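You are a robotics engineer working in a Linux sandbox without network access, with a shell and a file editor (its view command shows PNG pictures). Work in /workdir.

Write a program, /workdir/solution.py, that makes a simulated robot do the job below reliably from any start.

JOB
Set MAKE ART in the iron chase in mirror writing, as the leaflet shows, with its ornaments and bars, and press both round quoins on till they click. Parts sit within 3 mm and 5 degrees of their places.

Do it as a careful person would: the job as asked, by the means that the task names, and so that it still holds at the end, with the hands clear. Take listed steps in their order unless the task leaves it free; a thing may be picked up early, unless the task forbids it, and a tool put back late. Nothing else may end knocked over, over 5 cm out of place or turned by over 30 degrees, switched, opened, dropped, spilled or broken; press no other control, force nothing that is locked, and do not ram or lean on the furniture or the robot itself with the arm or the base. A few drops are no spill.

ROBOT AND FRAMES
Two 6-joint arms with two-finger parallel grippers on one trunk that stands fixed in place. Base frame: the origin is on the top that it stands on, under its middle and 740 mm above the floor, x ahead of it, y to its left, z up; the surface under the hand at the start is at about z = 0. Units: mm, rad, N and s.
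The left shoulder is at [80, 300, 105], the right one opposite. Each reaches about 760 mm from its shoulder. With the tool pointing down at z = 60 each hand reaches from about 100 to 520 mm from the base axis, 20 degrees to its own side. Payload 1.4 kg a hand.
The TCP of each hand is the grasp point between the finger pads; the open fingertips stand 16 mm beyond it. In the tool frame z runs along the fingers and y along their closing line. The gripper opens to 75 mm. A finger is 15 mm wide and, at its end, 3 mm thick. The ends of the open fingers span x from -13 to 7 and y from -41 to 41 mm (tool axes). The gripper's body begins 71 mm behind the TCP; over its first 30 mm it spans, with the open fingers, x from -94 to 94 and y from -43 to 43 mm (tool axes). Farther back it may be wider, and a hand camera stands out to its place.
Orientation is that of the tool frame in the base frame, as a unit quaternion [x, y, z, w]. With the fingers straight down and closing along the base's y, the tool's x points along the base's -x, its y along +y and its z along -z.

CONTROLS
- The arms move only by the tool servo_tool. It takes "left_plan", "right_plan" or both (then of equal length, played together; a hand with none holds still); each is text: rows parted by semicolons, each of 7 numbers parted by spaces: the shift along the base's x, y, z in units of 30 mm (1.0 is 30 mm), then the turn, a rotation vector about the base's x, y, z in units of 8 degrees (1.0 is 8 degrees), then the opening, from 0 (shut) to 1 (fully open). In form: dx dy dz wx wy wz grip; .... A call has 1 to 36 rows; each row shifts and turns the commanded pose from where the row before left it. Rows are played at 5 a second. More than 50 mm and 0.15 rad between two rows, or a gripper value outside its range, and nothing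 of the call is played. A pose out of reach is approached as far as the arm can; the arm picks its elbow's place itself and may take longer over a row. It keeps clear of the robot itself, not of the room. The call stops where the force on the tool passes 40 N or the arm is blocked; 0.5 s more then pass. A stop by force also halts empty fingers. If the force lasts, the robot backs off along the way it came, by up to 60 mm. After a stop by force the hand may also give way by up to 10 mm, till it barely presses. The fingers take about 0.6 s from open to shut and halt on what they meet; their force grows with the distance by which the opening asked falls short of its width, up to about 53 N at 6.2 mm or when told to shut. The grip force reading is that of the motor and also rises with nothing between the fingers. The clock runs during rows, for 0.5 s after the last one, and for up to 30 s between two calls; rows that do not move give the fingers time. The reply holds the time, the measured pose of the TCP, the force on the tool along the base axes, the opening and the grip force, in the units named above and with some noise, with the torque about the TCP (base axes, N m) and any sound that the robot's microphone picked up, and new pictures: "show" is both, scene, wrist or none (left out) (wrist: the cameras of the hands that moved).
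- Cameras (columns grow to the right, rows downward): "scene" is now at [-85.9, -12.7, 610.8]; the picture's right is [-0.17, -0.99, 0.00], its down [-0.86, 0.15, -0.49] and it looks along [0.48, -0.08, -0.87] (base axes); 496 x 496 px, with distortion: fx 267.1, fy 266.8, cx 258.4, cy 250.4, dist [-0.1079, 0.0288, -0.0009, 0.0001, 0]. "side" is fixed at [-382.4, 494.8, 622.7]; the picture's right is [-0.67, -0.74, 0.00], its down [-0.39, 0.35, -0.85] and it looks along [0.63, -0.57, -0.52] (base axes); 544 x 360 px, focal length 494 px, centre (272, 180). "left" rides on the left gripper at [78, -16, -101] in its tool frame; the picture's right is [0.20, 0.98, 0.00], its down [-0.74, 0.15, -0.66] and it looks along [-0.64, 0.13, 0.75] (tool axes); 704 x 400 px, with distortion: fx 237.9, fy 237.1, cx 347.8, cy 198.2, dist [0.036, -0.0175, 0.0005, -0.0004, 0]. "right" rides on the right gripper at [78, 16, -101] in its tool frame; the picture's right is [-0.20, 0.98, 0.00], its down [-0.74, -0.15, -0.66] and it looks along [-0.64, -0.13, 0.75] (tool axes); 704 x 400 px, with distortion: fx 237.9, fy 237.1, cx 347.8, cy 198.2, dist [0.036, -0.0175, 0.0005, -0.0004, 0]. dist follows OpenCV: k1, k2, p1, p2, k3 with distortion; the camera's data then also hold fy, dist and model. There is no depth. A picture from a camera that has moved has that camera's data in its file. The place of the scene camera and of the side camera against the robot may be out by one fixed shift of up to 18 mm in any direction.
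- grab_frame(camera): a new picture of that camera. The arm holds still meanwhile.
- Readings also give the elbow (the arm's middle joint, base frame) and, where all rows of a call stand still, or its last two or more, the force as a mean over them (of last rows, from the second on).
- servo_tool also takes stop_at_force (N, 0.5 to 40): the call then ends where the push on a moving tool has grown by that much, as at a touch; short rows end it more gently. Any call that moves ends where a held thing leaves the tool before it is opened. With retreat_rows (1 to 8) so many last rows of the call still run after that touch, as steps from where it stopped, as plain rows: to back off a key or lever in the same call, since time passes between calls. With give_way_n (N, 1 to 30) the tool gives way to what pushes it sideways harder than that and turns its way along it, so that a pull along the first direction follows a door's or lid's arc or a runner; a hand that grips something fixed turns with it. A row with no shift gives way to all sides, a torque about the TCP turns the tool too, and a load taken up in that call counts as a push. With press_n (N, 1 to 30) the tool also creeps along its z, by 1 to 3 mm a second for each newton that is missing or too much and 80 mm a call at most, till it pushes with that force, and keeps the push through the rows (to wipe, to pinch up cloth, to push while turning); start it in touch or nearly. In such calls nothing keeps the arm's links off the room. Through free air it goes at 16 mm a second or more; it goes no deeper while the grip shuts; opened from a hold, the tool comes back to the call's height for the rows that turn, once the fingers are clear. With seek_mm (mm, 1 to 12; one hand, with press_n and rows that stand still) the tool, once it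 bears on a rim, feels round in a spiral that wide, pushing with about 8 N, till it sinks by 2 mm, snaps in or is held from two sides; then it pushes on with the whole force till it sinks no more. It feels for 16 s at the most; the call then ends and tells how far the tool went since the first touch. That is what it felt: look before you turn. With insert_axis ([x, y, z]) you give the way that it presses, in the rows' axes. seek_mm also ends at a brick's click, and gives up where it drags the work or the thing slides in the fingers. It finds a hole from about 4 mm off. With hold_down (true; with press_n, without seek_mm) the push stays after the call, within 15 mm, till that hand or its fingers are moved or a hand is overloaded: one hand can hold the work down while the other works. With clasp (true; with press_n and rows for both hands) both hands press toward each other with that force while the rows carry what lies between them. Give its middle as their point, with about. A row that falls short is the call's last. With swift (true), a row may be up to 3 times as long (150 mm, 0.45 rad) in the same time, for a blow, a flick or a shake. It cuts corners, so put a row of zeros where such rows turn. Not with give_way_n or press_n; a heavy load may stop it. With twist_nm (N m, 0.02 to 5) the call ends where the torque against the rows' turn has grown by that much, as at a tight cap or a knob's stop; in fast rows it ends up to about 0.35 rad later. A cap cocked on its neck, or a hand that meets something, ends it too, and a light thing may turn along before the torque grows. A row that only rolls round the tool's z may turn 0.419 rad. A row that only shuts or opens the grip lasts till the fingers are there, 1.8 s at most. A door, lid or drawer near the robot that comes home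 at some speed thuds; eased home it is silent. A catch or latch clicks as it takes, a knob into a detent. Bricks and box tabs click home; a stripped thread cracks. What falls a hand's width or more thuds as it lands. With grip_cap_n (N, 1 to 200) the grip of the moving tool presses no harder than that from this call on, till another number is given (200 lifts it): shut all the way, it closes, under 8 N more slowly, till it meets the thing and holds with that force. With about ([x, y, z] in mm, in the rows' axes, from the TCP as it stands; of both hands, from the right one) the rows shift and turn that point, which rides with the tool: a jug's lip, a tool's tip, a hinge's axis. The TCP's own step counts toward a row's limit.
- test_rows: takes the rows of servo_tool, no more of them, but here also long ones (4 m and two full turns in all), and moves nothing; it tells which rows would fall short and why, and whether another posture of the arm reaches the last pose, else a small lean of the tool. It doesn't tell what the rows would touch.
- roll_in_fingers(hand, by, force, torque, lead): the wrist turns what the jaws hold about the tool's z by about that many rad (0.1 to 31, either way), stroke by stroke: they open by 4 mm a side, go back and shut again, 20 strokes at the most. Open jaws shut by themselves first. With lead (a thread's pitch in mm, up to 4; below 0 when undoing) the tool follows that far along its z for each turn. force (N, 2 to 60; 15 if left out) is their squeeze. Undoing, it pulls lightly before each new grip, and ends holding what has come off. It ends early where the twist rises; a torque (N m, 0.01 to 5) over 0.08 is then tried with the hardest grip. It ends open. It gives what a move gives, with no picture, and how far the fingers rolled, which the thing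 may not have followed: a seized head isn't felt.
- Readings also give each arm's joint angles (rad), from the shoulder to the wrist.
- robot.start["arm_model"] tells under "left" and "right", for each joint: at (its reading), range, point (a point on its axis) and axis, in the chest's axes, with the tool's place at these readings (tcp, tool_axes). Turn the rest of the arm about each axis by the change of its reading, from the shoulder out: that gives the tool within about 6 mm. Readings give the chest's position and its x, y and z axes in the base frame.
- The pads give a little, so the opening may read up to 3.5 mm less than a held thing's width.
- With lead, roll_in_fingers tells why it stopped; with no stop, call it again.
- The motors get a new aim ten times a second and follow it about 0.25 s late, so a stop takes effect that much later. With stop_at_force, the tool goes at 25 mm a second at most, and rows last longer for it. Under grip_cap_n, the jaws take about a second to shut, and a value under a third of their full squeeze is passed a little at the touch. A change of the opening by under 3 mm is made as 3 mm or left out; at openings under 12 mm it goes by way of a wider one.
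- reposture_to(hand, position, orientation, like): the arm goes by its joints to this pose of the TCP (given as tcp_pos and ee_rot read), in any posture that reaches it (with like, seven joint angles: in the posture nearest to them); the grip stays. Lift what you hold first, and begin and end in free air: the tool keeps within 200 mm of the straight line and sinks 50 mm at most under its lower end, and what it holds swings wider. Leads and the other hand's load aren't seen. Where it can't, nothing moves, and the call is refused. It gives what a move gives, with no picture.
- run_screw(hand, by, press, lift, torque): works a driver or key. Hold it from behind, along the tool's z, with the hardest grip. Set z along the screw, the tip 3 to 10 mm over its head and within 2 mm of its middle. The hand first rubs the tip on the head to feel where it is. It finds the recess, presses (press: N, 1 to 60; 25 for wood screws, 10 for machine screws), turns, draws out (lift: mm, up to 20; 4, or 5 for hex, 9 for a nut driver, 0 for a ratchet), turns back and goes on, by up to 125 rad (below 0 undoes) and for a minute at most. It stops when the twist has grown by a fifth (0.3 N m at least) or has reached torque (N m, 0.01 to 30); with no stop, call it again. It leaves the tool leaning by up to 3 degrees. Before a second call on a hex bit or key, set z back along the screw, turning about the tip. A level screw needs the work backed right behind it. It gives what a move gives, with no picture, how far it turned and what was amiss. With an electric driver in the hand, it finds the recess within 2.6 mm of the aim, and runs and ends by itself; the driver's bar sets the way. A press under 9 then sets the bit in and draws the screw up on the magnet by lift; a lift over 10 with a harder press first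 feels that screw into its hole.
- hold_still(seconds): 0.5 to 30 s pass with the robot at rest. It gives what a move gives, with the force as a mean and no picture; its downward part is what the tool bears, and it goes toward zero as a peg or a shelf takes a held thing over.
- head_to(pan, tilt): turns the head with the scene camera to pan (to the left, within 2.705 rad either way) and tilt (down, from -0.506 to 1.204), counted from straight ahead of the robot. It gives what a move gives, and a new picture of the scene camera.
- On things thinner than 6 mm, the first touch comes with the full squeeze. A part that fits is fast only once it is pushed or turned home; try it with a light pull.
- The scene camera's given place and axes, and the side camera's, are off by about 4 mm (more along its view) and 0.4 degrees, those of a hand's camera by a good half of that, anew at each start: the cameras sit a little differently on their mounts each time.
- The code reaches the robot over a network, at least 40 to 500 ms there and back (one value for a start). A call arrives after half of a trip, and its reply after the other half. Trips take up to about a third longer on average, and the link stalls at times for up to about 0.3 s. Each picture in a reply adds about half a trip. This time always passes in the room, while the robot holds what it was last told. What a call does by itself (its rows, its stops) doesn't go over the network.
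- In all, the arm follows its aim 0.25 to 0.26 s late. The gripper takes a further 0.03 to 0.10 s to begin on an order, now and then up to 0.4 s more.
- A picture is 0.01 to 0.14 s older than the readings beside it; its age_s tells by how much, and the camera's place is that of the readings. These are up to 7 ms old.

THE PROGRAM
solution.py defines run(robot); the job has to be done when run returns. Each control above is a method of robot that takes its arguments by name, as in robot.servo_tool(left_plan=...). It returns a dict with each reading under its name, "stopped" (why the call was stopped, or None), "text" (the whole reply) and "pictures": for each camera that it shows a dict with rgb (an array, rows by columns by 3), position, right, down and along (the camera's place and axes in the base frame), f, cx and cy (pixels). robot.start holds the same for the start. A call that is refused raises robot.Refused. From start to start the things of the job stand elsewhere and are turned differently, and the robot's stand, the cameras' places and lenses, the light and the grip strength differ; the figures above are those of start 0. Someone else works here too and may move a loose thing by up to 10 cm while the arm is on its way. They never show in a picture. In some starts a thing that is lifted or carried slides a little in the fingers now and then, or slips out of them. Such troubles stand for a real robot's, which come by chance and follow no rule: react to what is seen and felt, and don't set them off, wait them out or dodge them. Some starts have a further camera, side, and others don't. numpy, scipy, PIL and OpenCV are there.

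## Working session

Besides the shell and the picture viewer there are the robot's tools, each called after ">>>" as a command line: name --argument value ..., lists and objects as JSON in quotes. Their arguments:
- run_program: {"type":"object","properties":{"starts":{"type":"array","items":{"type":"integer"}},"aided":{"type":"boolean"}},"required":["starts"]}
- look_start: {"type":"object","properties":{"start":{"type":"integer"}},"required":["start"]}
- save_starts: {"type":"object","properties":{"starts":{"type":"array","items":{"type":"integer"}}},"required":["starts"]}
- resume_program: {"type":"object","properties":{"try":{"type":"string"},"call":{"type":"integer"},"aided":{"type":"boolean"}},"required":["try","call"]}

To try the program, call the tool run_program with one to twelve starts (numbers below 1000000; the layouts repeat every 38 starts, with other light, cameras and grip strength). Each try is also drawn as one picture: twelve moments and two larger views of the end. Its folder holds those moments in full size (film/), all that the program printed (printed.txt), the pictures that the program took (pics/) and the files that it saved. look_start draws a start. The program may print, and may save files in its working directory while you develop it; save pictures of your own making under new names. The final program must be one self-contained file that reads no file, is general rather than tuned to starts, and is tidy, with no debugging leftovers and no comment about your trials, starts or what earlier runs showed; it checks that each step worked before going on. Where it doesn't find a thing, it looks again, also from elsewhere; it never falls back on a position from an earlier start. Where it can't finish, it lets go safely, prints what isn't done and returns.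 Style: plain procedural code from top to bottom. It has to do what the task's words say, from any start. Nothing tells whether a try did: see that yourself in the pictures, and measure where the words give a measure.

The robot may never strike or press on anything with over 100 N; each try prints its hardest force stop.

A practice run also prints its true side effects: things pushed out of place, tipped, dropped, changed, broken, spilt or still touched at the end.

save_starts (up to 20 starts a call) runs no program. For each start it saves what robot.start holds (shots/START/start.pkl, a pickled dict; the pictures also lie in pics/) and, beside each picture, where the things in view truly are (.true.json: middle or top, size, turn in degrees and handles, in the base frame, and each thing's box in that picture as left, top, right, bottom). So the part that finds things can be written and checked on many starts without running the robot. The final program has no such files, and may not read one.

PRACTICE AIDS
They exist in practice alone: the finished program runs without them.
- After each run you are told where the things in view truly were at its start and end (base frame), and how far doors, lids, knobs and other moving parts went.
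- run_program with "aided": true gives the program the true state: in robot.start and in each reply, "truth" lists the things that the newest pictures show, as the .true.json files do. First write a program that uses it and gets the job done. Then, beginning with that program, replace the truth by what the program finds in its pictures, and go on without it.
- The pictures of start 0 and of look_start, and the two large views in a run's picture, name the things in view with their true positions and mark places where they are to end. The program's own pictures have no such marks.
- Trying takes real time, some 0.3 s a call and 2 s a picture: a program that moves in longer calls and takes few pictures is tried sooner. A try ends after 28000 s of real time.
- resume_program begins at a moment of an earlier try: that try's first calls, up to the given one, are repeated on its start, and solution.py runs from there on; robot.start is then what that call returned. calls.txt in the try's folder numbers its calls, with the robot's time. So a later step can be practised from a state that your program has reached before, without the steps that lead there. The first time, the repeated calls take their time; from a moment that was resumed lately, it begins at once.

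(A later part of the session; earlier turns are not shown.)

```bash
cd /workdir; cat src/60_look.py src/70_find.py
```

```text
# ---------------------------------------------------------------- looking, and learning the arms' errors from it
# job.belief holds the offsets of both arms' joints, the error of the scene camera's pose, and x, y and turn of
# the chase; job.doubt is its covariance. Each look at the chase improves both.

SCENE, CHASE = slice(12, 18), slice(18, 21)
FIRST_DOUBT = np.r_[[.04, .015, .015, .04, .04, .04] * 2, [8, 8, 8, .006, .006, .006], [15, 15, .08]]
SLOP = spread_of(.6, .6, .6, .004, .004, .003)


def camera_pose(view, belief):
    if view.arm is None:
        return frame(rot(belief[SCENE][3:]) @ view.told[:3, :3], view.told[:3, 3] + belief[SCENE][:3])
    return fk(view.arm.hand, view.joints + belief[view.arm.slots]) @ view.arm.mount


def look(job, arm):
    reply = send(job, arm, [], still=1, show='wrist')
    view = view_of(reply['pictures'][arm.hand])
    view.arm, view.joints = arm, arm.q + arm.play
    view.pose = camera_pose(view, job.belief)
    mask_gripper(view, arm.mount, arm.opening + (0 if arm.load is None else 2))
    trace('look', job, arm, view, reply)  #D
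    return view


def scene_view(job, reply):
    view = view_of(reply['pictures']['scene'])
    view.arm, view.told = None, view.pose
    view.pose = camera_pose(view, job.belief)
    trace('look', job, None, view, reply)  #D
    return view


def find_mount(job, arm):
    """Measures where the hand's camera sits, from the fingers in its picture."""
    for opening in (75, 55, 65):
        set_opening(job, arm, opening)
        view = view_of(job.robot.grab_frame(camera=arm.hand)['pictures'][arm.hand])
        edges = finger_edges(arm.opening)
        fit = fit_edges(view, inv(arm.mount), spread_of(2.5, 2, 2.5, .002, .002, .002), lambda pose: edges)
        if fit.share > .7:
            arm.mount = inv(fit.pose)
            return
    raise GiveUp('the %s camera does not show its fingers' % arm.hand)


def belief_slopes(job, view, pose_for):
    """How the pose of a thing, as this camera sees it, changes with the belief."""
    seen = inv(camera_pose(view, job.belief)) @ pose_for(job.belief)
    steps = np.diag(FIRST_DOUBT * 1e-3)
    return np.stack([twist_between(seen, inv(camera_pose(view, job.belief + s)) @ pose_for(job.belief + s)) / s.sum()
                     for s in steps], 1)


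def covers_for(job, view, pose, without=None):
    """The parts that may hide a thing at that pose, as boxes in its frame."""
    covers = []
    for part in job.parts:
        if part is not without and (not part.held or view.arm is not None and part is view.arm.load):
            at = view.pose @ inv(view.arm.mount) @ part.in_hand if part.held else pose_of(job, part)
            if np.linalg.norm(at[:2, 3] - pose[:2, 3]) < 200:
                into, low, high = part_box(part.kind, inv(pose) @ at)
                covers.append((into, low - (.3, .3, 0), high + (.3, .3, 1.5)))
    return covers


def see_chase(job, view):
    """Measures the chase in a picture and learns from it. Tells whether it was there."""
    slopes = belief_slopes(job, view, lambda belief: flat(*belief[CHASE]))
    doubt = slopes @ job.doubt @ slopes.T + SLOP
    guess = flat(*job.belief[CHASE])
    fit = fit_thing(view, 'chase', guess, doubt, covers_for(job, view, job.chase))
    trace('fit', job, view, 'chase', fit, doubt)  #D
    if fit.share < (.55 if view.arm is None else .7) or fit.count < 35:
        return False
    gain = job.doubt @ slopes.T @ np.linalg.inv(doubt)
    job.belief = job.belief + gain @ fit.twist
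    job.doubt = job.doubt - gain @ (doubt - fit.doubt) @ gain.T
    seen = inv(view.pose) @ fit.pose
    view.pose = camera_pose(view, job.belief)
    job.chase = view.pose @ seen
    return True


def chase_may_have_moved(job, by):
    job.doubt[CHASE, CHASE] += spread_of(by, by, by / 120)


def see_loose(job, view, part, within):
    """Measures a part that lies on the table. Tells whether it was there."""
    slopes = belief_slopes(job, view, lambda belief: part.pose)
    doubt = slopes @ job.doubt @ slopes.T + spread_of(within, within, 1.2, .006, .006, within / 30)
    covers = covers_for(job, view, part.pose, part) + chase_boxes(inv(part.pose) @ job.chase)
    fit = fit_thing(view, part.kind, part.pose, doubt, covers)
    trace('fit', job, view, part.kind, fit, doubt)  #D
    if fit.share < .55 or fit.count < 20:
        return False
    part.pose = fit.pose
    return True


def see_seated(job, view, part, within):
    """Measures a part that lies in the chase, which was measured in the same picture."""
    guess = job.chase @ part.seat
    covers = covers_for(job, view, guess, part) + chase_boxes(inv(part.seat))[:4]
    doubt = spread_of(within, within, .25, .003, .003, within / max(SIZE[part.kind]) * 1.2)
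    fit = fit_thing(view, part.kind, guess, doubt, covers)
    trace('fit', job, view, part.kind, fit, doubt)  #D
    if fit.share < .5 or fit.count < 15:
        return False
    part.seat = levelled(inv(job.chase) @ fit.pose, FLOOR)
    return True


def see_held(job, view, part):
    """Measures how a part sits between the fingers."""
    hand = view.pose @ inv(view.arm.mount)
    to_part = np.kron(np.eye(2), part.in_hand[:3, :3].T)
    for doubt in (spread_of(1.5, .4, 1.5, .01, .03, .01), spread_of(5, .4, 5, .01, .15, .01)):
        fit = fit_thing(view, part.kind, hand @ part.in_hand, to_part @ doubt @ to_part.T)
        trace('fit', job, view, part.kind, fit, doubt)  #D
        if fit.share > .55 and fit.count >= 15:
            part.in_hand = inv(hand) @ fit.pose
            return True
    return False


def look_pose(job, arm, point, height=130., turn=0., ahead=.36):
    """A pose from which the hand's camera sees a point well, or None. turn is counted from straight outward;
    ahead is the angle from the way of the fingers at which the camera has the point."""
    outward = np.arctan2(*(point[:2] - BASE[arm.hand][:2])[::-1])
    options = sorted((2.5 * abs(angle - ahead) + 2 * abs(lean) + abs(other) + abs(up) / 60, angle, lean, other, up)
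                     for angle in (ahead, .18, .55) for lean in (0, .2, .4, .6, -.25, -.5) for up in (0, 50, -35, 100)
                     for other in (0, -.5, .5, -1, 1, -1.5, 1.5))
    poses = []
    for _, angle, lean, other, up in options:
        pose = tool((0, 0, max(height + up, 60)), 0, lean)
        eye = apply(pose, MOUNT[arm.hand][1])
        poses.append(flat(*point[:2], outward + turn + other) @ shift(-eye[0] - eye[2] * np.tan(lean + angle), 0, 0) @ pose)
    balls, boxes = hand_balls(arm.hand, 75), obstacles(job, arm, point) + job.tins
    for pose, fits in zip(poses, reachable(job, arm, poses, .06)):
        if fits and clearance([pose], balls, boxes) > 15:
            return pose
    return None


def look_at(job, arm, point, **how):
    """Takes the hand to where it sees a point, and looks. Gives None if it can't get there."""
    rise(job, arm)
    pose = look_pose(job, arm, point, **how)
    return look(job, arm) if pose is not None and travel(job, arm, pose) else None


# ---------------------------------------------------------------- finding the chase, the leaflet and the parts

GROUND = np.stack(np.meshgrid(np.arange(-200., 801, 10), np.arange(-850., 851, 10), 0., indexing='ij'), -1)[:, :, 0]
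LEAFLET = frame(rot([np.radians(58), 0, 0]))   # the sheet's plane, from the middle of its lower edge
TOUCH = np.ones((3, 3), np.uint8)


def sort_colours(view):
    """Sorts a picture's pixels by their colour against the table's, the bluest of its large bright areas."""
    logs = np.log(cv2.GaussianBlur(view.rgb, (0, 0), .8) + 10)
    some = logs[::4, ::4][view.free[::4, ::4] > 0]
    some = some[some[:, 1] > np.percentile(some[:, 1], 90) - .6]
    order = np.argsort(some[:, 2] - some[:, 0])
    logs -= np.median(some[order[int(.82 * len(order)):int(.96 * len(order))]], 0)
    light, warm, red = logs[..., 0], logs[..., 0] - logs[..., 2], logs[..., 0] - logs[..., 1]
    colours = {'table': (abs(warm) < .11) & (abs(red) < .1) & (light > -.8),
               'iron': (abs(warm - .23) < .12) & (abs(red - .13) < .07) & (light > -.8) & (light < .1),
               'paper': (abs(warm - .25) < .17) & ((red > .11) | (view.rgb[..., 0] > 240)) & (light > .05),
               'block': (warm > .5) & (red > .35 * warm) & (red < .51 * warm),
               'long bar': (warm > .65) & (red > .52 * warm) & (red < .68 * warm),
               'side bar': warm < -.35,
               'quoin': (warm > .8) & (red > .15 * warm) & (red < .34 * warm),
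               'diamond': (warm > .7) & (red > .68 * warm),
               'tree': red < .3 * warm - .2,
               'relief': np.exp(light - np.maximum(0, red - .35)),
               'seen': np.ones_like(light)}
    view.colours = {name: (mask * view.free).astype(np.float32) for name, mask in colours.items()}


def colour_at(view, points, *names):
    """How much of these colours the view shows at points of the base frame, given as rows and columns."""
    if not hasattr(view, 'colours'):
        sort_colours(view)
    uv = pixels(view, apply(inv(view.pose), points))
    return [sample(view.colours[name], uv) for name in names]


def search_flat(score, low, high):
    """The x, y and turn within a range that score best. score takes a stack of poses."""
    random = np.random.default_rng(1)
    tries, spread = random.uniform(low, high, (12000, 3)), np.array([20, 20, .12])
    for _ in range(8):
        poses = np.tile(np.eye(4), (len(tries), 1, 1))
        poses[:, :3, :3], poses[:, :2, 3] = Rotation.from_euler('z', tries[:, 2:]).as_matrix(), tries[:, :2]
        scores = np.concatenate([score(some) for some in np.array_split(poses, len(poses) // 1000)])
        best = tries[np.argsort(-scores)[:25]]
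        tries, spread = np.vstack([best, np.repeat(best, 40, 0) + random.normal(size=(1000, 3)) * spread]), .65 * spread
    return best[0], scores.max()


def shown_share(views, poses, points, name):
    """For each pose, the share of its points that the views show in a colour."""
    placed = np.einsum('pij,nj->pni', poses[:, :3, :3], points) + poses[:, None, :3, 3]
    return np.mean([colour_at(view, placed, name)[0].mean(1) for view in views], 0)


def find_chase(job, views):
    """Finds the chase in the scene camera's pictures, up to a half turn. Tells whether it did."""
    rim = outline(corners(OUTER[0] - 7, OUTER[1] - 7, WALL_TOP), 20)[:, :3]
    around = outline(corners(OUTER[0] + 14, OUTER[1] + 14, 4), 22)[:, :3]
    middle = outline(corners(45, 35, FLOOR), 40)[:, :3]
    place, score = search_flat(
        lambda poses: shown_share(views, poses, rim, 'iron') + shown_share(views, poses, around, 'table')
        - shown_share(views, poses, np.vstack([rim, middle]), 'table'), (50, -500, 0), (600, 500, np.pi))
    trace('say', job, 'chase found', place, score)  #D
    place[2] = job.belief[CHASE][2] + wrap(place[2] - job.belief[CHASE][2], np.pi)
    job.belief[CHASE], job.chase = place, flat(*place)
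    job.doubt[CHASE], job.doubt[:, CHASE] = 0, 0
    job.doubt[CHASE, CHASE] = np.diag(FIRST_DOUBT[CHASE] ** 2)
    return score > .9 and any([see_chase(job, view) for view in views])


def pin_signs(view, chase):
    """How much more the view shows pins where this pose of the chase has them than where a half turn has."""
    signs = []
    for pose in (chase, chase @ flat(0, 0, np.pi)):
        for (x, y), along in zip(PINS, ((0, 1, 0), (1, 0, 0))):
            points = np.array([[(x, y, z) + step * np.array(along) for z in (6, 9, 12, 15, 17)]
                               for step in np.arange(-14, 15, 2)])
            shade, seen = colour_at(view, apply(pose, points), 'relief', 'seen')
            shade = np.log(shade + .05)
            bump = np.abs(shade[4:-4] - (shade[:-8] + shade[8:]) / 2).mean(1)
            signs.append(bump[1:-1].max() if seen.min() > .99 else np.nan)
    return np.nansum(np.subtract(signs[:2], signs[2:]))


def find_leaflet(job, views):
    """Finds the leaflet, and notes it, the wall behind it and the strip with the tins as things in the way."""
    def sheet(x, y, step):
        return apply(LEAFLET, outline(corners(x, y, 0), step)[:, :3] + (0, 156, 0))

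    edge, within, around = sheet(205, 151, 30), sheet(120, 70, 40), sheet(218, 164, 30)
    before = line((-200, -14, 0), (200, -14, 0), 25)[:, :3]
    place, score = search_flat(
        lambda poses: shown_share(views, poses, np.vstack([edge, within]), 'paper')
        - shown_share(views, poses, around, 'paper') - shown_share(views, poses, edge, 'table')
        + .4 * shown_share(views, poses, before, 'table'),
        (200, -600, -2.7), (800, 600, -.45))
    trace('say', job, 'leaflet found', place, score)  #D
    if score < .55:
        return False
    pose = flat(*place)
    job.furniture = [box(pose @ LEAFLET, (-218, -10, -100), (218, 320, 6)), box(pose, (-2000, 185, 0), (2000, 900, 900))]
    job.tins = [box(pose, (-2000, 50, 0), (2000, 185, 58))]
    return True


def block_templates():
    """Each block's face at each turn, on a grid of 1.5 mm: kinds and turns, the face, and its bare wood."""
    grid = np.stack(np.meshgrid(*[np.arange(-19, 20) * 1.5] * 2, indexing='ij'), -1)
    names, faces, woods = [], [], []
    for kind in GLYPHS:
        glyph = cv2.GaussianBlur(glyph_mask(kind).astype(np.float32), (0, 0), 6)
        for yaw in np.arange(48) * np.pi / 24:
            local = grid @ rot([0, 0, yaw])[:2, :2]
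            names.append((kind, yaw))
            faces.append((np.abs(local) < np.array(SIZE[kind][:2]) / 2 - .3).all(-1).ravel())
            woods.append(1 - sample(glyph, (local + 30) * 5).ravel())
    return names, np.array(faces, np.float32), np.array(woods, np.float32)


TEMPLATES = block_templates()


def read_block(view, near):
    """The kind, pose and merit of the block that fits best about a point of its underside."""
    names, faces, woods = TEMPLATES
    grid = np.stack(np.meshgrid(*[np.arange(-33, 34) * 1.5] * 2, 22., indexing='ij'), -1)[:, :, 0] + near
    relief, table, seen, red, green = [
        np.lib.stride_tricks.sliding_window_view(image, (39, 39)).reshape(29 * 29, -1)
        for image in colour_at(view, grid, 'relief', 'table', 'seen', 'diamond', 'tree')]
    weights = faces / faces.sum(1, keepdims=True)
    pattern = woods - (weights * woods).sum(1, keepdims=True)
    pattern /= np.sqrt((weights * pattern ** 2).sum(1, keepdims=True))
    spread = np.sqrt(np.maximum(relief ** 2 @ weights.T - (relief @ weights.T) ** 2, .01))
    merit = relief @ (weights * pattern).T / spread - (table + 3 * (1 - seen)) @ weights.T
    for kind, colour in (('diamond', red), ('tree', green)):
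        wanted = np.array([name[0] == kind for name in names])
        shown = np.minimum(colour @ weights.T / .08, 1)
        merit -= .3 * np.abs(shown - wanted)
    at, which = np.unravel_index(merit.argmax(), merit.shape)
    x, y = near[:2] + 1.5 * (np.array(divmod(at, 29)) - 14)
    return names[which][0], flat(x, y, names[which][1], near[2]), merit.max()


def sightings(view, level=0.):
    """The kind, rough pose and merit of each part that a hand's camera shows well, lying at that level."""
    grid = np.stack(np.meshgrid(*[np.arange(-110, 111) * 3.] * 2, 0., indexing='ij'), -1)[:, :, 0]
    steep = np.linalg.norm(grid, axis=2) < 1.6 * (view.pose[2, 3] - level)
    grid += (*view.pose[:2, 3], level)
    wood = cv2.GaussianBlur(colour_at(view, grid + (0, 0, 16), 'block')[0], (0, 0), 4)
    peaks = (wood > .15) & (wood == cv2.dilate(wood, np.ones((9, 9)))) & steep & (cv2.blur(wood, (41, 41)) < .45)
    found = [read_block(view, near) for near in grid[peaks]]
    for kind in ('long bar', 'side bar', 'quoin'):
        mask = (colour_at(view, grid + (0, 0, .65 * SIZE[kind][2]), kind)[0] > .5).astype(np.uint8)
        count, labels = cv2.connectedComponents(cv2.morphologyEx(mask, cv2.MORPH_CLOSE, TOUCH))
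        for points in (grid[labels == k] for k in range(1, count) if steep[labels == k].mean() > .5):
            _, sizes, axes = np.linalg.svd(points[:, :2] - points[:, :2].mean(0), full_matrices=False)
            length, width = np.resize(sizes, 2) * np.sqrt(12 / len(points))
            if abs(length - SIZE[kind][0]) < 17 and 8 < width < 36:
                found.append((kind, flat(*points[:, :2].mean(0), np.arctan2(*axes[0, ::-1]), level), .8))
    return sorted((sighting for sighting in found if sighting[2] > .67), key=lambda sighting: -sighting[2])


def new_part(kind, pose):
    """seat is its pose in the chase once it lies there, and place the number of its place in the form."""
    return Record(kind=kind, pose=pose, seat=None, place=None, held=False, relayed=False, done=False, merit=0.,
                  failed=[], pushes=[])


def loose_parts(job, kind=None):
    return [part for part in job.parts if part.seat is None and not part.held and kind in (None, part.kind)]


def note_ground(job, view):
    job.bare |= colour_at(view, GROUND, 'table')[0] > .9


def table_top(job):
    """Which points of the ground lie on the table."""
    bare = cv2.morphologyEx(job.bare.astype(np.uint8), cv2.MORPH_OPEN, np.ones((5, 5), np.uint8))
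    return cv2.fillConvexPoly(np.zeros_like(bare), cv2.convexHull(cv2.findNonZero(bare)), 1) > 0


def note_parts(job, view, without=None):
    """Adds the loose parts that a hand's camera shows to those that are known."""
    note_ground(job, view)
    for kind, pose, merit in sightings(view):
        twins = [part for part in job.parts
                 if not part.held and np.linalg.norm(pose_of(job, part)[:2, 3] - pose[:2, 3]) < 22]
        if any(part is without or part.seat is not None or part.merit >= merit and part.kind != kind
               for part in twins) or \
                hidden(view.pose[:3, 3], pose[None, :3, 3], job.furniture)[0]:
            continue
        known, seen = job.parts, new_part(kind, pose)
        job.parts = [other for other in known if not any(other is twin for twin in twins)]
        if see_loose(job, view, seen, 4.):
            part = next((twin for twin in twins if twin.kind == kind), seen)
            turn = min(turns_of(kind), key=lambda turn: abs(yaw_of(inv(part.pose) @ seen.pose @ turn)))
            part.pose, part.merit = seen.pose @ turn, max(merit, part.merit)
            job.parts.append(part)
        else:
            job.parts = known


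def scene_views(job, pans):
    return [scene_view(job, job.robot.head_to(pan=float(pan), tilt=1.1)) for pan in pans]


def survey(job, found):
    """Takes pictures with the scene camera, in more and more directions, till found(job, views) holds."""
    pan = job.robot.start['head pan, tilt'][0]
    for pans in ((pan,), (pan + .35, pan - .35), (.7, 0, -.7)):
        views = scene_views(job, pans)
        if found(job, views):
            return views
    raise GiveUp('the scene camera does not show the chase or the leaflet')


def find_chase_again(job):
    for arm in job.arms.values():
        park(job, arm)
    survey(job, find_chase)
    job.chase_lost = False


def calibrate(job, hand):
    """Looks at the chase from several sides, which shows the offsets of the arm's joints. Gives the good views."""
    sights = []
    for x, y, height, turn in ((0, 0, 150, 0), (0, 0, 90, 1.1), (0, 0, 90, -1.1), (-60, 0, 70, 0), (0, 60, 120, .5),
                               (0, -60, 70, -.5), (40, 0, 130, 0), (-40, 40, 160, -.8), (-40, -40, 160, .8)):
        view = look_at(job, use(job, hand), job.chase[:3, 3] + (x, y, 0), height=height, turn=turn)
        if view is not None and see_chase(job, view):
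            sights.append((view, job.chase))
        elif view is not None:
            find_chase_again(job)
        if len(sights) == 5:
            break
    return sights


def lacking(job):
    """The kinds of which fewer parts are known than the form needs."""
    kinds = [place[0] for place in PLACES]
    return [kind for kind in SIZE if sum(part.kind == kind for part in job.parts) < kinds.count(kind)]


def search_table(job):
    """Looks for the parts that are lacking: first where the scene camera shows colour, then where it shows nothing."""
    for arm in job.arms.values():
        park(job, arm)
    job.bare[:] = False
    interest = np.ones(job.bare.shape, np.float32)
    for view in scene_views(job, (.7, -.7, 0)):
        note_ground(job, view)
        coloured = sum(colour_at(view, GROUND + (0, 0, 12), 'block', 'long bar', 'side bar', 'quoin'))
        behind = hidden(view.pose[:3, 3], GROUND.reshape(-1, 3), job.furniture).reshape(coloured.shape)
        interest = np.maximum(interest, 300 * coloured * ~behind * (cv2.blur(coloured, (11, 11)) < .4))
    nearness = {hand: np.linalg.norm(GROUND[..., :2] - BASE[hand][:2], axis=2) for hand in HANDS}
    interest *= table_top(job) & (np.minimum(*nearness.values()) < 680) & (GROUND[..., 0] > -50)
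    for _ in range(40):
        interest[job.bare & (interest <= 1) | (distances(GROUND + (0, 0, 8), obstacles(job)) < 16)] = 0
        dense = cv2.GaussianBlur(interest, (0, 0), 3.5)
        if not lacking(job) or dense.max() < .12:
            return
        cell = np.unravel_index(np.argmax(dense * (1 + 3 * (nearness[job.hand] < 420))), dense.shape)
        point = GROUND[cell]
        for hand in sorted(HANDS, key=lambda hand: nearness[hand][cell] - 60 * (hand == job.hand)):
            if look_pose(job, job.arms[hand], point) is not None:
                view = look_at(job, use(job, hand), point)
                if view is not None:
                    note_parts(job, view)
                    break
        interest[np.linalg.norm(GROUND - point, axis=2) < 50] = 0
```

```bash
cd /workdir; cat src/80_plan.py src/85_work.py
```

```text
# ---------------------------------------------------------------- choosing grips

HOVER = 34.   # how far over a grip or a place the hand stops to look
TIP_HEIGHT = {'long bar': 3.5, 'side bar': 3.5, 'quoin': 8.}   # of the fingertips over a part's underside; blocks: 7
SHUT = finger_points(0)


def grips_for(kind):
    """Ways to hold a part. pose is the tool's pose in the part's frame."""
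    grips, count = [], 16 if kind == 'quoin' else 4 if kind in GLYPHS else 2
    for yaw in np.arange(count) * 2 * np.pi / count:
        length, width = SIZE[kind][:2] if abs(np.cos(yaw)) > .5 else SIZE[kind][1::-1]
        for lean in np.radians((0, 8, 16, 24, 32, 40, -10, -20, -30, -38)):
            places = (0, -22, 22, -34, 34, -46, 46) if length > 50 else (0,)
            if kind in GLYPHS and abs(lean) > .5:
                places = (0, np.sign(lean) * (8 - length / 2))
            for along in places:
                pose = flat(0, 0, yaw) @ tool((along, 0, 0), 0, lean) @ shift(1.5, 0, -8)
                pose = raised(pose, TIP_HEIGHT.get(kind, 7.) - apply(pose, SHUT)[:, 2].min())
                cost = (lean / .3) ** 2 * (1 if lean > 0 else 2) + (3.5 * along / length) ** 2
                grips.append(Record(pose=pose, width=width, cost=cost))
    return grips


def turns_of(kind):
    """The turns about the upright that leave a part as it was."""
    count = 16 if kind == 'quoin' else 2 if kind in HALF_TURN_ALIKE else 1
    return [flat(0, 0, 2 * np.pi * k / count) for k in range(count)]


def strain(job, arm, poses):
    """A cost for working at each pose: nothing with room in all joints, and infinite out of reach."""
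    poses = np.array(poses)
    room = np.minimum(*[joint_room(ik(arm.hand, raised(poses, up)) - job.belief[arm.slots]) for up in (0, HOVER)])
    foot = foot_room(arm.hand, poses)
    cost = 3 * np.maximum(0, 1 - room / .3) ** 2 + 10 * np.maximum(0, 1 - foot / 18) ** 2
    return np.where((room > .05) & (foot > -8), cost, np.inf)


def room_on_way_down(pose, balls, boxes):
    return clearance([raised(pose, up) for up in (0, 6, 14, HOVER)], balls, boxes)


def opening_for(job, arm, part, grip, pose):
    """The widest useful opening with which the hand gets down to a part at that pose, or None."""
    goal = pose @ grip.pose
    boxes = obstacles(job, arm, goal[:3, 3], part)
    for extra, need in ((20, 6), (14, 4), (9, 2), (6, 1)):
        balls = hand_balls(arm.hand, grip.width + extra)
        if lowest(goal, balls[balls[:, 3] > 0]) > 6 and room_on_way_down(goal, balls, boxes) > need:
            return grip.width + extra
    return None


def drop_for(job, arm, part, in_hand, width, seat):
    """Where to set a part down, short of its seat, so that it and the fingers have room. Gives seat and room."""
    goal = job.chase @ seat @ inv(in_hand)
    boxes, hand = obstacles(job, arm, goal[:3, 3], part), hand_balls(arm.hand, width + 3)
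    if part.kind == 'quoin':
        return seat, room_on_way_down(goal, hand, boxes)
    balls = np.vstack([hand, part_balls(part.kind, in_hand)])
    boxes = [b for b in boxes if clearance([goal], balls, [b]) < 25]
    offsets = np.array([(-x, -y, 0) for x in (4, 5.5, 7, 8.5, 10, 12, 15) for y in (4, 5.5, 7, 8.5, 10, 12, 15)])
    if part.kind in LENGTHWISE:
        offsets[:, LENGTHWISE[part.kind]] -= 6
    points = apply(goal, balls[:, :3]) + (offsets @ job.chase[:3, :3].T)[:, None]
    rooms = np.minimum(*[(distances(points + (0, 0, up), boxes) - balls[:, 3]).min(1) for up in (0, 9)])
    best = np.argmax(np.minimum(rooms, 4.5) + offsets.sum(1) / 10)
    return shift(*offsets[best]) @ seat, rooms[best]


def ways_to_pick(job, part):
    """The grips with which the arms can take a part from where it lies, cheapest first."""
    ways, grips, pose = [], grips_for(part.kind), pose_of(job, part)
    for arm in job.arms.values():
        for number, cost in enumerate(strain(job, arm, [pose @ grip.pose for grip in grips])):
            grip = grips[number]
            opening = opening_for(job, arm, part, grip, pose) if cost < np.inf else None
            if opening:
                ways.append(Record(arm=arm, grip=grip, number=number, opening=opening, seat=None, spot=None,
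                                   cost=cost + grip.cost + (20 - opening + grip.width) ** 2 / 60
                                   + .3 * (arm.hand != job.hand) + 4 * part.failed.count((arm.hand, number))))
    return sorted(ways, key=lambda way: way.cost)


def ways_to_set(job, part, seat):
    """The grips with which the arms can set a part in its seat, cheapest first."""
    ways, grips, rooms = [], grips_for(part.kind), {}
    for arm in job.arms.values():
        for turn in turns_of(part.kind):
            for number, cost in enumerate(strain(job, arm, [job.chase @ seat @ turn @ grip.pose for grip in grips])):
                grip = grips[number]
                key = arm.hand, np.rint(100 * turn @ grip.pose).astype(int).tobytes()
                if cost < np.inf and key not in rooms:
                    rooms[key] = drop_for(job, arm, part, inv(grip.pose), grip.width, seat @ turn)[1]
                if cost < np.inf and rooms[key] > 1:
                    ways.append(Record(arm=arm, grip=grip, number=number, seat=seat @ turn,
                                       cost=cost + max(0, 3 - rooms[key])))
    return sorted(ways, key=lambda way: way.cost + way.grip.cost)


def free_spots(job, part):
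    """Poses on the table with room round them for a part."""
    clear = cv2.erode(table_top(job).astype(np.uint8), np.ones((15, 15), np.uint8)) > 0
    points = GROUND[::3, ::3][(clear & job.bare)[::3, ::3]]
    points = points[(points[:, 0] > 100) & (points[:, 0] < 500) & (np.abs(points[:, 1]) < 480)]
    spots = np.array([flat(x, y, yaw) for x, y, _ in points for yaw in np.arange(12) * np.pi / 6]).reshape(-1, 4, 4)
    along = np.array([(k * (SIZE[part.kind][0] - 14) / 4, 0, 5, 1) for k in range(-2, 3)])
    points = np.einsum('pij,nj->pni', spots, along)[..., :3]
    return spots[distances(points, obstacles(job, without=part) + job.tins).min(1) > 48]


def plan_relay(job, part, picks, sets):
    """The cheapest way to lay a part on the table so that a second grip takes it to its seat, or None."""
    spots = free_spots(job, part)
    if not (len(spots) and picks and sets):
        return None
    picks, sets = picks[:16], sets[:16 * len(turns_of(part.kind)):len(turns_of(part.kind))]
    first = np.array([way.cost + strain(job, way.arm, spots @ way.grip.pose) for way in picks])
    second = np.array([way.cost + way.grip.cost + strain(job, way.arm, spots @ way.grip.pose) for way in sets])
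    carried = sum(np.linalg.norm(spots[:, :2, 3] - T[:2, 3], axis=1) for T in (pose_of(job, part), job.chase))
    costs = first.min(0) + second.min(0) + carried / 500
    for k in np.argsort(costs)[:min(200, np.isfinite(costs).sum())]:
        ways = picks[first[:, k].argmin()], sets[second[:, k].argmin()]
        if all(opening_for(job, way.arm, part, way.grip, spots[k]) == way.grip.width + 20 for way in ways):
            return Record(**dict(vars(ways[0]), spot=spots[k], cost=costs[k] + 2.5))
    return None


def plan_for(job, part, seat):
    """The cheapest way to get a part to its seat, with one grip or by way of the table, or None."""
    picks, sets = ways_to_pick(job, part), ways_to_set(job, part, seat)
    taking = {(way.arm.hand, way.number): way for way in picks}
    plans = [Record(**dict(vars(pick), seat=way.seat, cost=pick.cost + way.cost))
             for way in sets for pick in [taking.get((way.arm.hand, way.number))] if pick]
    if not plans or min(plan.cost for plan in plans) > 3.5 and not part.relayed:
        plans.append(plan_relay(job, part, picks, sets))
    return min(filter(None, plans), key=lambda plan: plan.cost, default=None)


def plan_push(job, part, axis, gap):
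    """An arm and a pose of its shut fingers behind a part, for pushing it along the chase's x (0) or y (1)."""
    way = np.eye(3)[axis]
    size = np.array(SIZE[part.kind], float)
    own = int(abs(part.seat[axis, 1]) > .7)
    inward = np.sign(part.seat[axis, own]) * np.eye(3)[own]
    top, options = FLOOR + size[2], []
    for yaw, cost in ((90, 0), (-90, 0), (180, .5), (120, 1), (-120, 1), (150, 1.5), (-150, 1.5), (65, 2), (-65, 2)):
        for lean in (0, .15, .3, .45, -.2):
            for side in (0, .15, -.15, .3, -.3):
                pose = tool((0, 0, 0), axis * np.pi / 2 + np.radians(yaw), lean, side)
                pose = raised(pose, top - 11 - apply(pose, SHUT)[:, 2].min())
                points = apply(pose, SHUT)
                front = (points @ way)[points[:, 2] < top + .5].max()
                tip = points[points[:, 2] < top - 8]
                if front - (tip @ way).max() > 3.5:
                    continue
                touch = tip.mean(0) * (1 - way) * (1, 1, 0) + front * way
                for along in (0, 17, -17, 27, -27) if size[1 - own] > 50 else (0,):
                    face = apply(part.seat, np.eye(3)[1 - own] * along - inward * size[own] / 2) * (1, 1, 0)
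                    options.append((cost + (lean / .25) ** 2 + (side / .15) ** 2 + abs(along) / 30,
                                    shift(*(face - touch)) @ pose))
    ranked = []
    for arm in job.arms.values():
        costs = sum(strain(job, arm, [job.chase @ shift(*(way * by)) @ pose for _, pose in options])
                    for by in (-5, gap + 6))
        ranked += [(cost + more / 2 + 1.5 * (arm.hand != job.hand), arm, pose)
                   for (cost, pose), more in zip(options, costs) if more < np.inf]
    for _, arm, pose in sorted(ranked, key=lambda option: option[0]):
        balls, boxes = hand_balls(arm.hand, 0), obstacles(job, arm, pose_of(job, part)[:3, 3], part)
        if room_on_way_down(job.chase @ shift(*(way * -5)) @ pose, balls, boxes) > 2.5 and \
                clearance([job.chase @ shift(*(way * gap)) @ pose], balls, boxes) > 1:
            return arm, pose
    return None, None


# ---------------------------------------------------------------- picking, placing and pushing

def seat_of(number):
    return flat(*PLACES[number][1:], FLOOR)


def go(job, arm, goal):
    rise(job, arm)
    if not travel(job, arm, goal):
        raise Setback('the %s hand did not get through' % arm.hand)


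def let_go(job, arm, opening):
    """Opens the fingers, which also ends a push, and lifts the hand off."""
    part, arm.load = arm.load, None
    part.held = False
    set_opening(job, arm, opening)
    rise(job, arm, 38)


def pick(job, part, plan):
    """Grips a part, lifts it and measures how it sits between the fingers."""
    arm, grip = use(job, plan.arm.hand), plan.grip
    part.failed.append((arm.hand, plan.number))
    rise(job, arm)
    set_opening(job, arm, plan.opening)
    go(job, arm, raised(part.pose @ grip.pose, HOVER))
    for within in (4., 2., 2.):
        before = part.pose
        view = look(job, arm)
        if not see_loose(job, view, part, within):
            lose(job, part, before)
        if part.kind == 'quoin':
            part.pose = part.pose @ flat(0, 0, yaw_of(inv(part.pose) @ before))
        goal = part.pose @ grip.pose
        if miss(job, arm, goal)[0] < 8:
            break
        settle(job, arm, raised(goal, HOVER), 3., 5.)
    note_parts(job, view, part)
    if room_on_way_down(goal, balls_of(arm), obstacles(job, arm, goal[:3, 3], part)) < -1:
        raise Setback('something lies beside the %s' % part.kind)
    if not (settle(job, arm, above(arm, goal, 20), 1.5, 4.) and settle(job, arm, goal, 1.5)):
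        job.lost_at = part.pose[:3, 3]
        raise Setback('the fingers met something beside the %s' % part.kind)
    off = twist_between(goal, tool_pose(job, arm)) * (1, 0, 1, 0, 1, 0)
    part.in_hand, part.width = inv(nudged(grip.pose, off)), grip.width
    set_opening(job, arm, 0)
    if abs(arm.opening + 1.5 - grip.width) > 3.5:
        set_opening(job, arm, plan.opening)
        lose(job, part, part.pose)
    arm.load, part.held, part.failed = part, True, part.failed[:-1]
    rise(job, arm)
    see_held(job, look(job, arm), part)


def lay_down(job, arm, spot):
    """Lays what the hand holds on the table."""
    part = arm.load
    go(job, arm, raised(spot @ inv(part.in_hand), HOVER))
    view = look(job, arm)
    see_held(job, view, part)
    note_parts(job, view)
    goal = spot @ inv(part.in_hand)
    if clearance([goal], balls_of(arm), obstacles(job, arm)) < 1:
        raise Setback('something lies where the %s was to go' % part.kind)
    settle(job, arm, above(arm, goal, 12), 3., 4.)
    creep(job, arm, raised(goal, -5))
    part.pose, part.relayed = levelled(tool_pose(job, arm) @ part.in_hand), True
    let_go(job, arm, part.width + 16)


def put_aside(job, arm):
    """Lays what the hand holds on the nearest free spot of the table."""
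    part, spots = arm.load, free_spots(job, arm.load)
    if len(spots):
        goals = spots @ inv(part.in_hand)
        costs = strain(job, arm, goals) + np.linalg.norm(goals[:, :3, 3] - tool_pose(job, arm)[:3, 3], axis=1) / 200
        for k in np.argsort(costs)[:min(200, np.isfinite(costs).sum())]:
            if room_on_way_down(goals[k], hand_balls(arm.hand, part.width + 16), obstacles(job, arm)) > 6:
                return lay_down(job, arm, spots[k])
    raise GiveUp('there is no room to lay the %s down' % part.kind)


def aim_at(job, arm, seat):
    """Looks at the chase and at what the hand holds. Gives the tool's pose with the part at that seat."""
    view = look(job, arm)
    if not see_chase(job, view):
        chase_may_have_moved(job, 6.)
        if not see_chase(job, view):
            job.chase_lost = True
            raise Setback('lost sight of the chase')
    see_held(job, view, arm.load)
    return job.chase @ seat @ inv(arm.load.in_hand)


def set_in(job, arm, seat):
    """Lowers a block or bar into the chase short of its seat, and slides it there as far as the fingers allow.
    A bar is not slid lengthwise, as its far end may be high enough to ride onto the wall."""
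    part = arm.load
    drop, _ = drop_for(job, arm, part, part.in_hand, part.width, seat)
    go(job, arm, raised(job.chase @ drop @ inv(part.in_hand), HOVER))
    for _ in range(3):
        settle(job, arm, above(arm, aim_at(job, arm, drop), 25), 3., 4.)
        goal = aim_at(job, arm, drop)
        if settle(job, arm, above(arm, goal, 25), 1., 5.) and settle(job, arm, above(arm, goal, 1), 2., 2.):
            break
        rise(job, arm)
    else:
        raise Setback('the %s does not go down into the chase' % part.kind)
    short = (seat - drop)[:3, 3] * (np.arange(3) != LENGTHWISE.get(part.kind))
    balls, boxes = hand_balls(arm.hand, part.width + 3), obstacles(job, arm, goal[:3, 3])
    for way in np.array([(1, 1, 0), (1, 0, 0), (0, 1, 0), (0, 0, 0)]) * (short > 0):
        end = job.chase @ shift(*(way * (short + 2))) @ drop @ inv(part.in_hand)
        if clearance([end], balls, boxes) > .8:
            break
    for over, height in ((4, 1), (2, -3)) if way.any() else ((0, -3),):
        glide(job, arm, job.chase @ shift(*(way * (short + over) + (0, 0, height))) @ drop @ inv(part.in_hand), 4)
    trace('say', job, 'released', way, (inv(job.chase) @ tool_pose(job, arm) @ part.in_hand)[2] - (0, 0, 0, FLOOR))  #D
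    part.seat = shift(*(way * short)) @ drop
    let_go(job, arm, part.width + 4)


def measure(job, part):
    """Measures a part in the chase. One that doesn't lie flat there counts as loose again."""
    arm = job.arms[job.hand]
    set_opening(job, arm, 75)
    for attempt, within in enumerate((2.5, 4., 6.)):
        point = pose_of(job, part)[:3, 3]
        view = look_at(job, arm, point, height=70, turn=attempt - 1.5) if attempt or arm.parked else look(job, arm)
        if view is not None and see_chase(job, view) and see_seated(job, view, part, within):
            return
    lose(job, part, pose_of(job, part))


def push(job, part, axis, gap):
    """Pushes a part with the shut fingers along the chase's x (0) or y (1) till it bears."""
    arm, pose = plan_push(job, part, axis, gap)
    if arm is None:
        raise Setback('no room to push the %s' % part.kind)
    way = np.eye(3)[axis]
    rise(job, use(job, arm.hand))
    arm.asked = 0.
    go(job, arm, raised(job.chase @ shift(*(way * -5)) @ pose, 26))
    see_chase(job, look(job, arm))
    start = job.chase @ shift(*(way * -5)) @ pose
    if settle(job, arm, above(arm, start, 17), 1.2, 4.) and settle(job, arm, start, 2.):
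        glide(job, arm, job.chase @ shift(*(way * (gap + 2))) @ pose, 4)
        bear(job, arm, TIP, 2.5 * job.chase[:3, axis])
        glide(job, arm, job.chase @ shift(*(way * (gap - 6))) @ pose)
        part.seat, part.pushes = shift(*(way * gap)) @ part.seat, part.pushes + [axis]
    rise(job, arm, 38)
    chase_may_have_moved(job, 1.)


def offset_of(part):
    """How far a part is short of its place along the chase's x and y, and how far it is turned."""
    seat = seat_of(part.place)
    return seat[:2, 3] - part.seat[:2, 3], wrap(yaw_of(inv(seat) @ part.seat), 2 * np.pi / len(turns_of(part.kind)))


def tighten(job, part):
    """Pushes a part till it lies against its neighbours. A bar is pushed at least once each way."""
    for attempt in range(7):
        measure(job, part)
        gaps, skew = offset_of(part)
        trace('say', job, 'gaps', part.kind, gaps, np.degrees(skew))  #D
        play = gaps + abs(skew) * np.abs(part.seat[1::-1, :2]) @ SIZE[part.kind][:2] / 4
        if part.kind in LENGTHWISE:
            for axis, urge in ((1 - LENGTHWISE[part.kind], 30), (LENGTHWISE[part.kind], 3)):
                play[axis] += urge * (axis not in part.pushes)
        if play.max() < min(1.1 + .3 * attempt, 2.4) and abs(skew) < .06:
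            if gaps.min() < -3:
                break
            part.seat, part.done = seat_of(part.place), True
            return
        push(job, part, int(play.argmax()), max(0., gaps[play.argmax()]))
    lose(job, part, pose_of(job, part))
```

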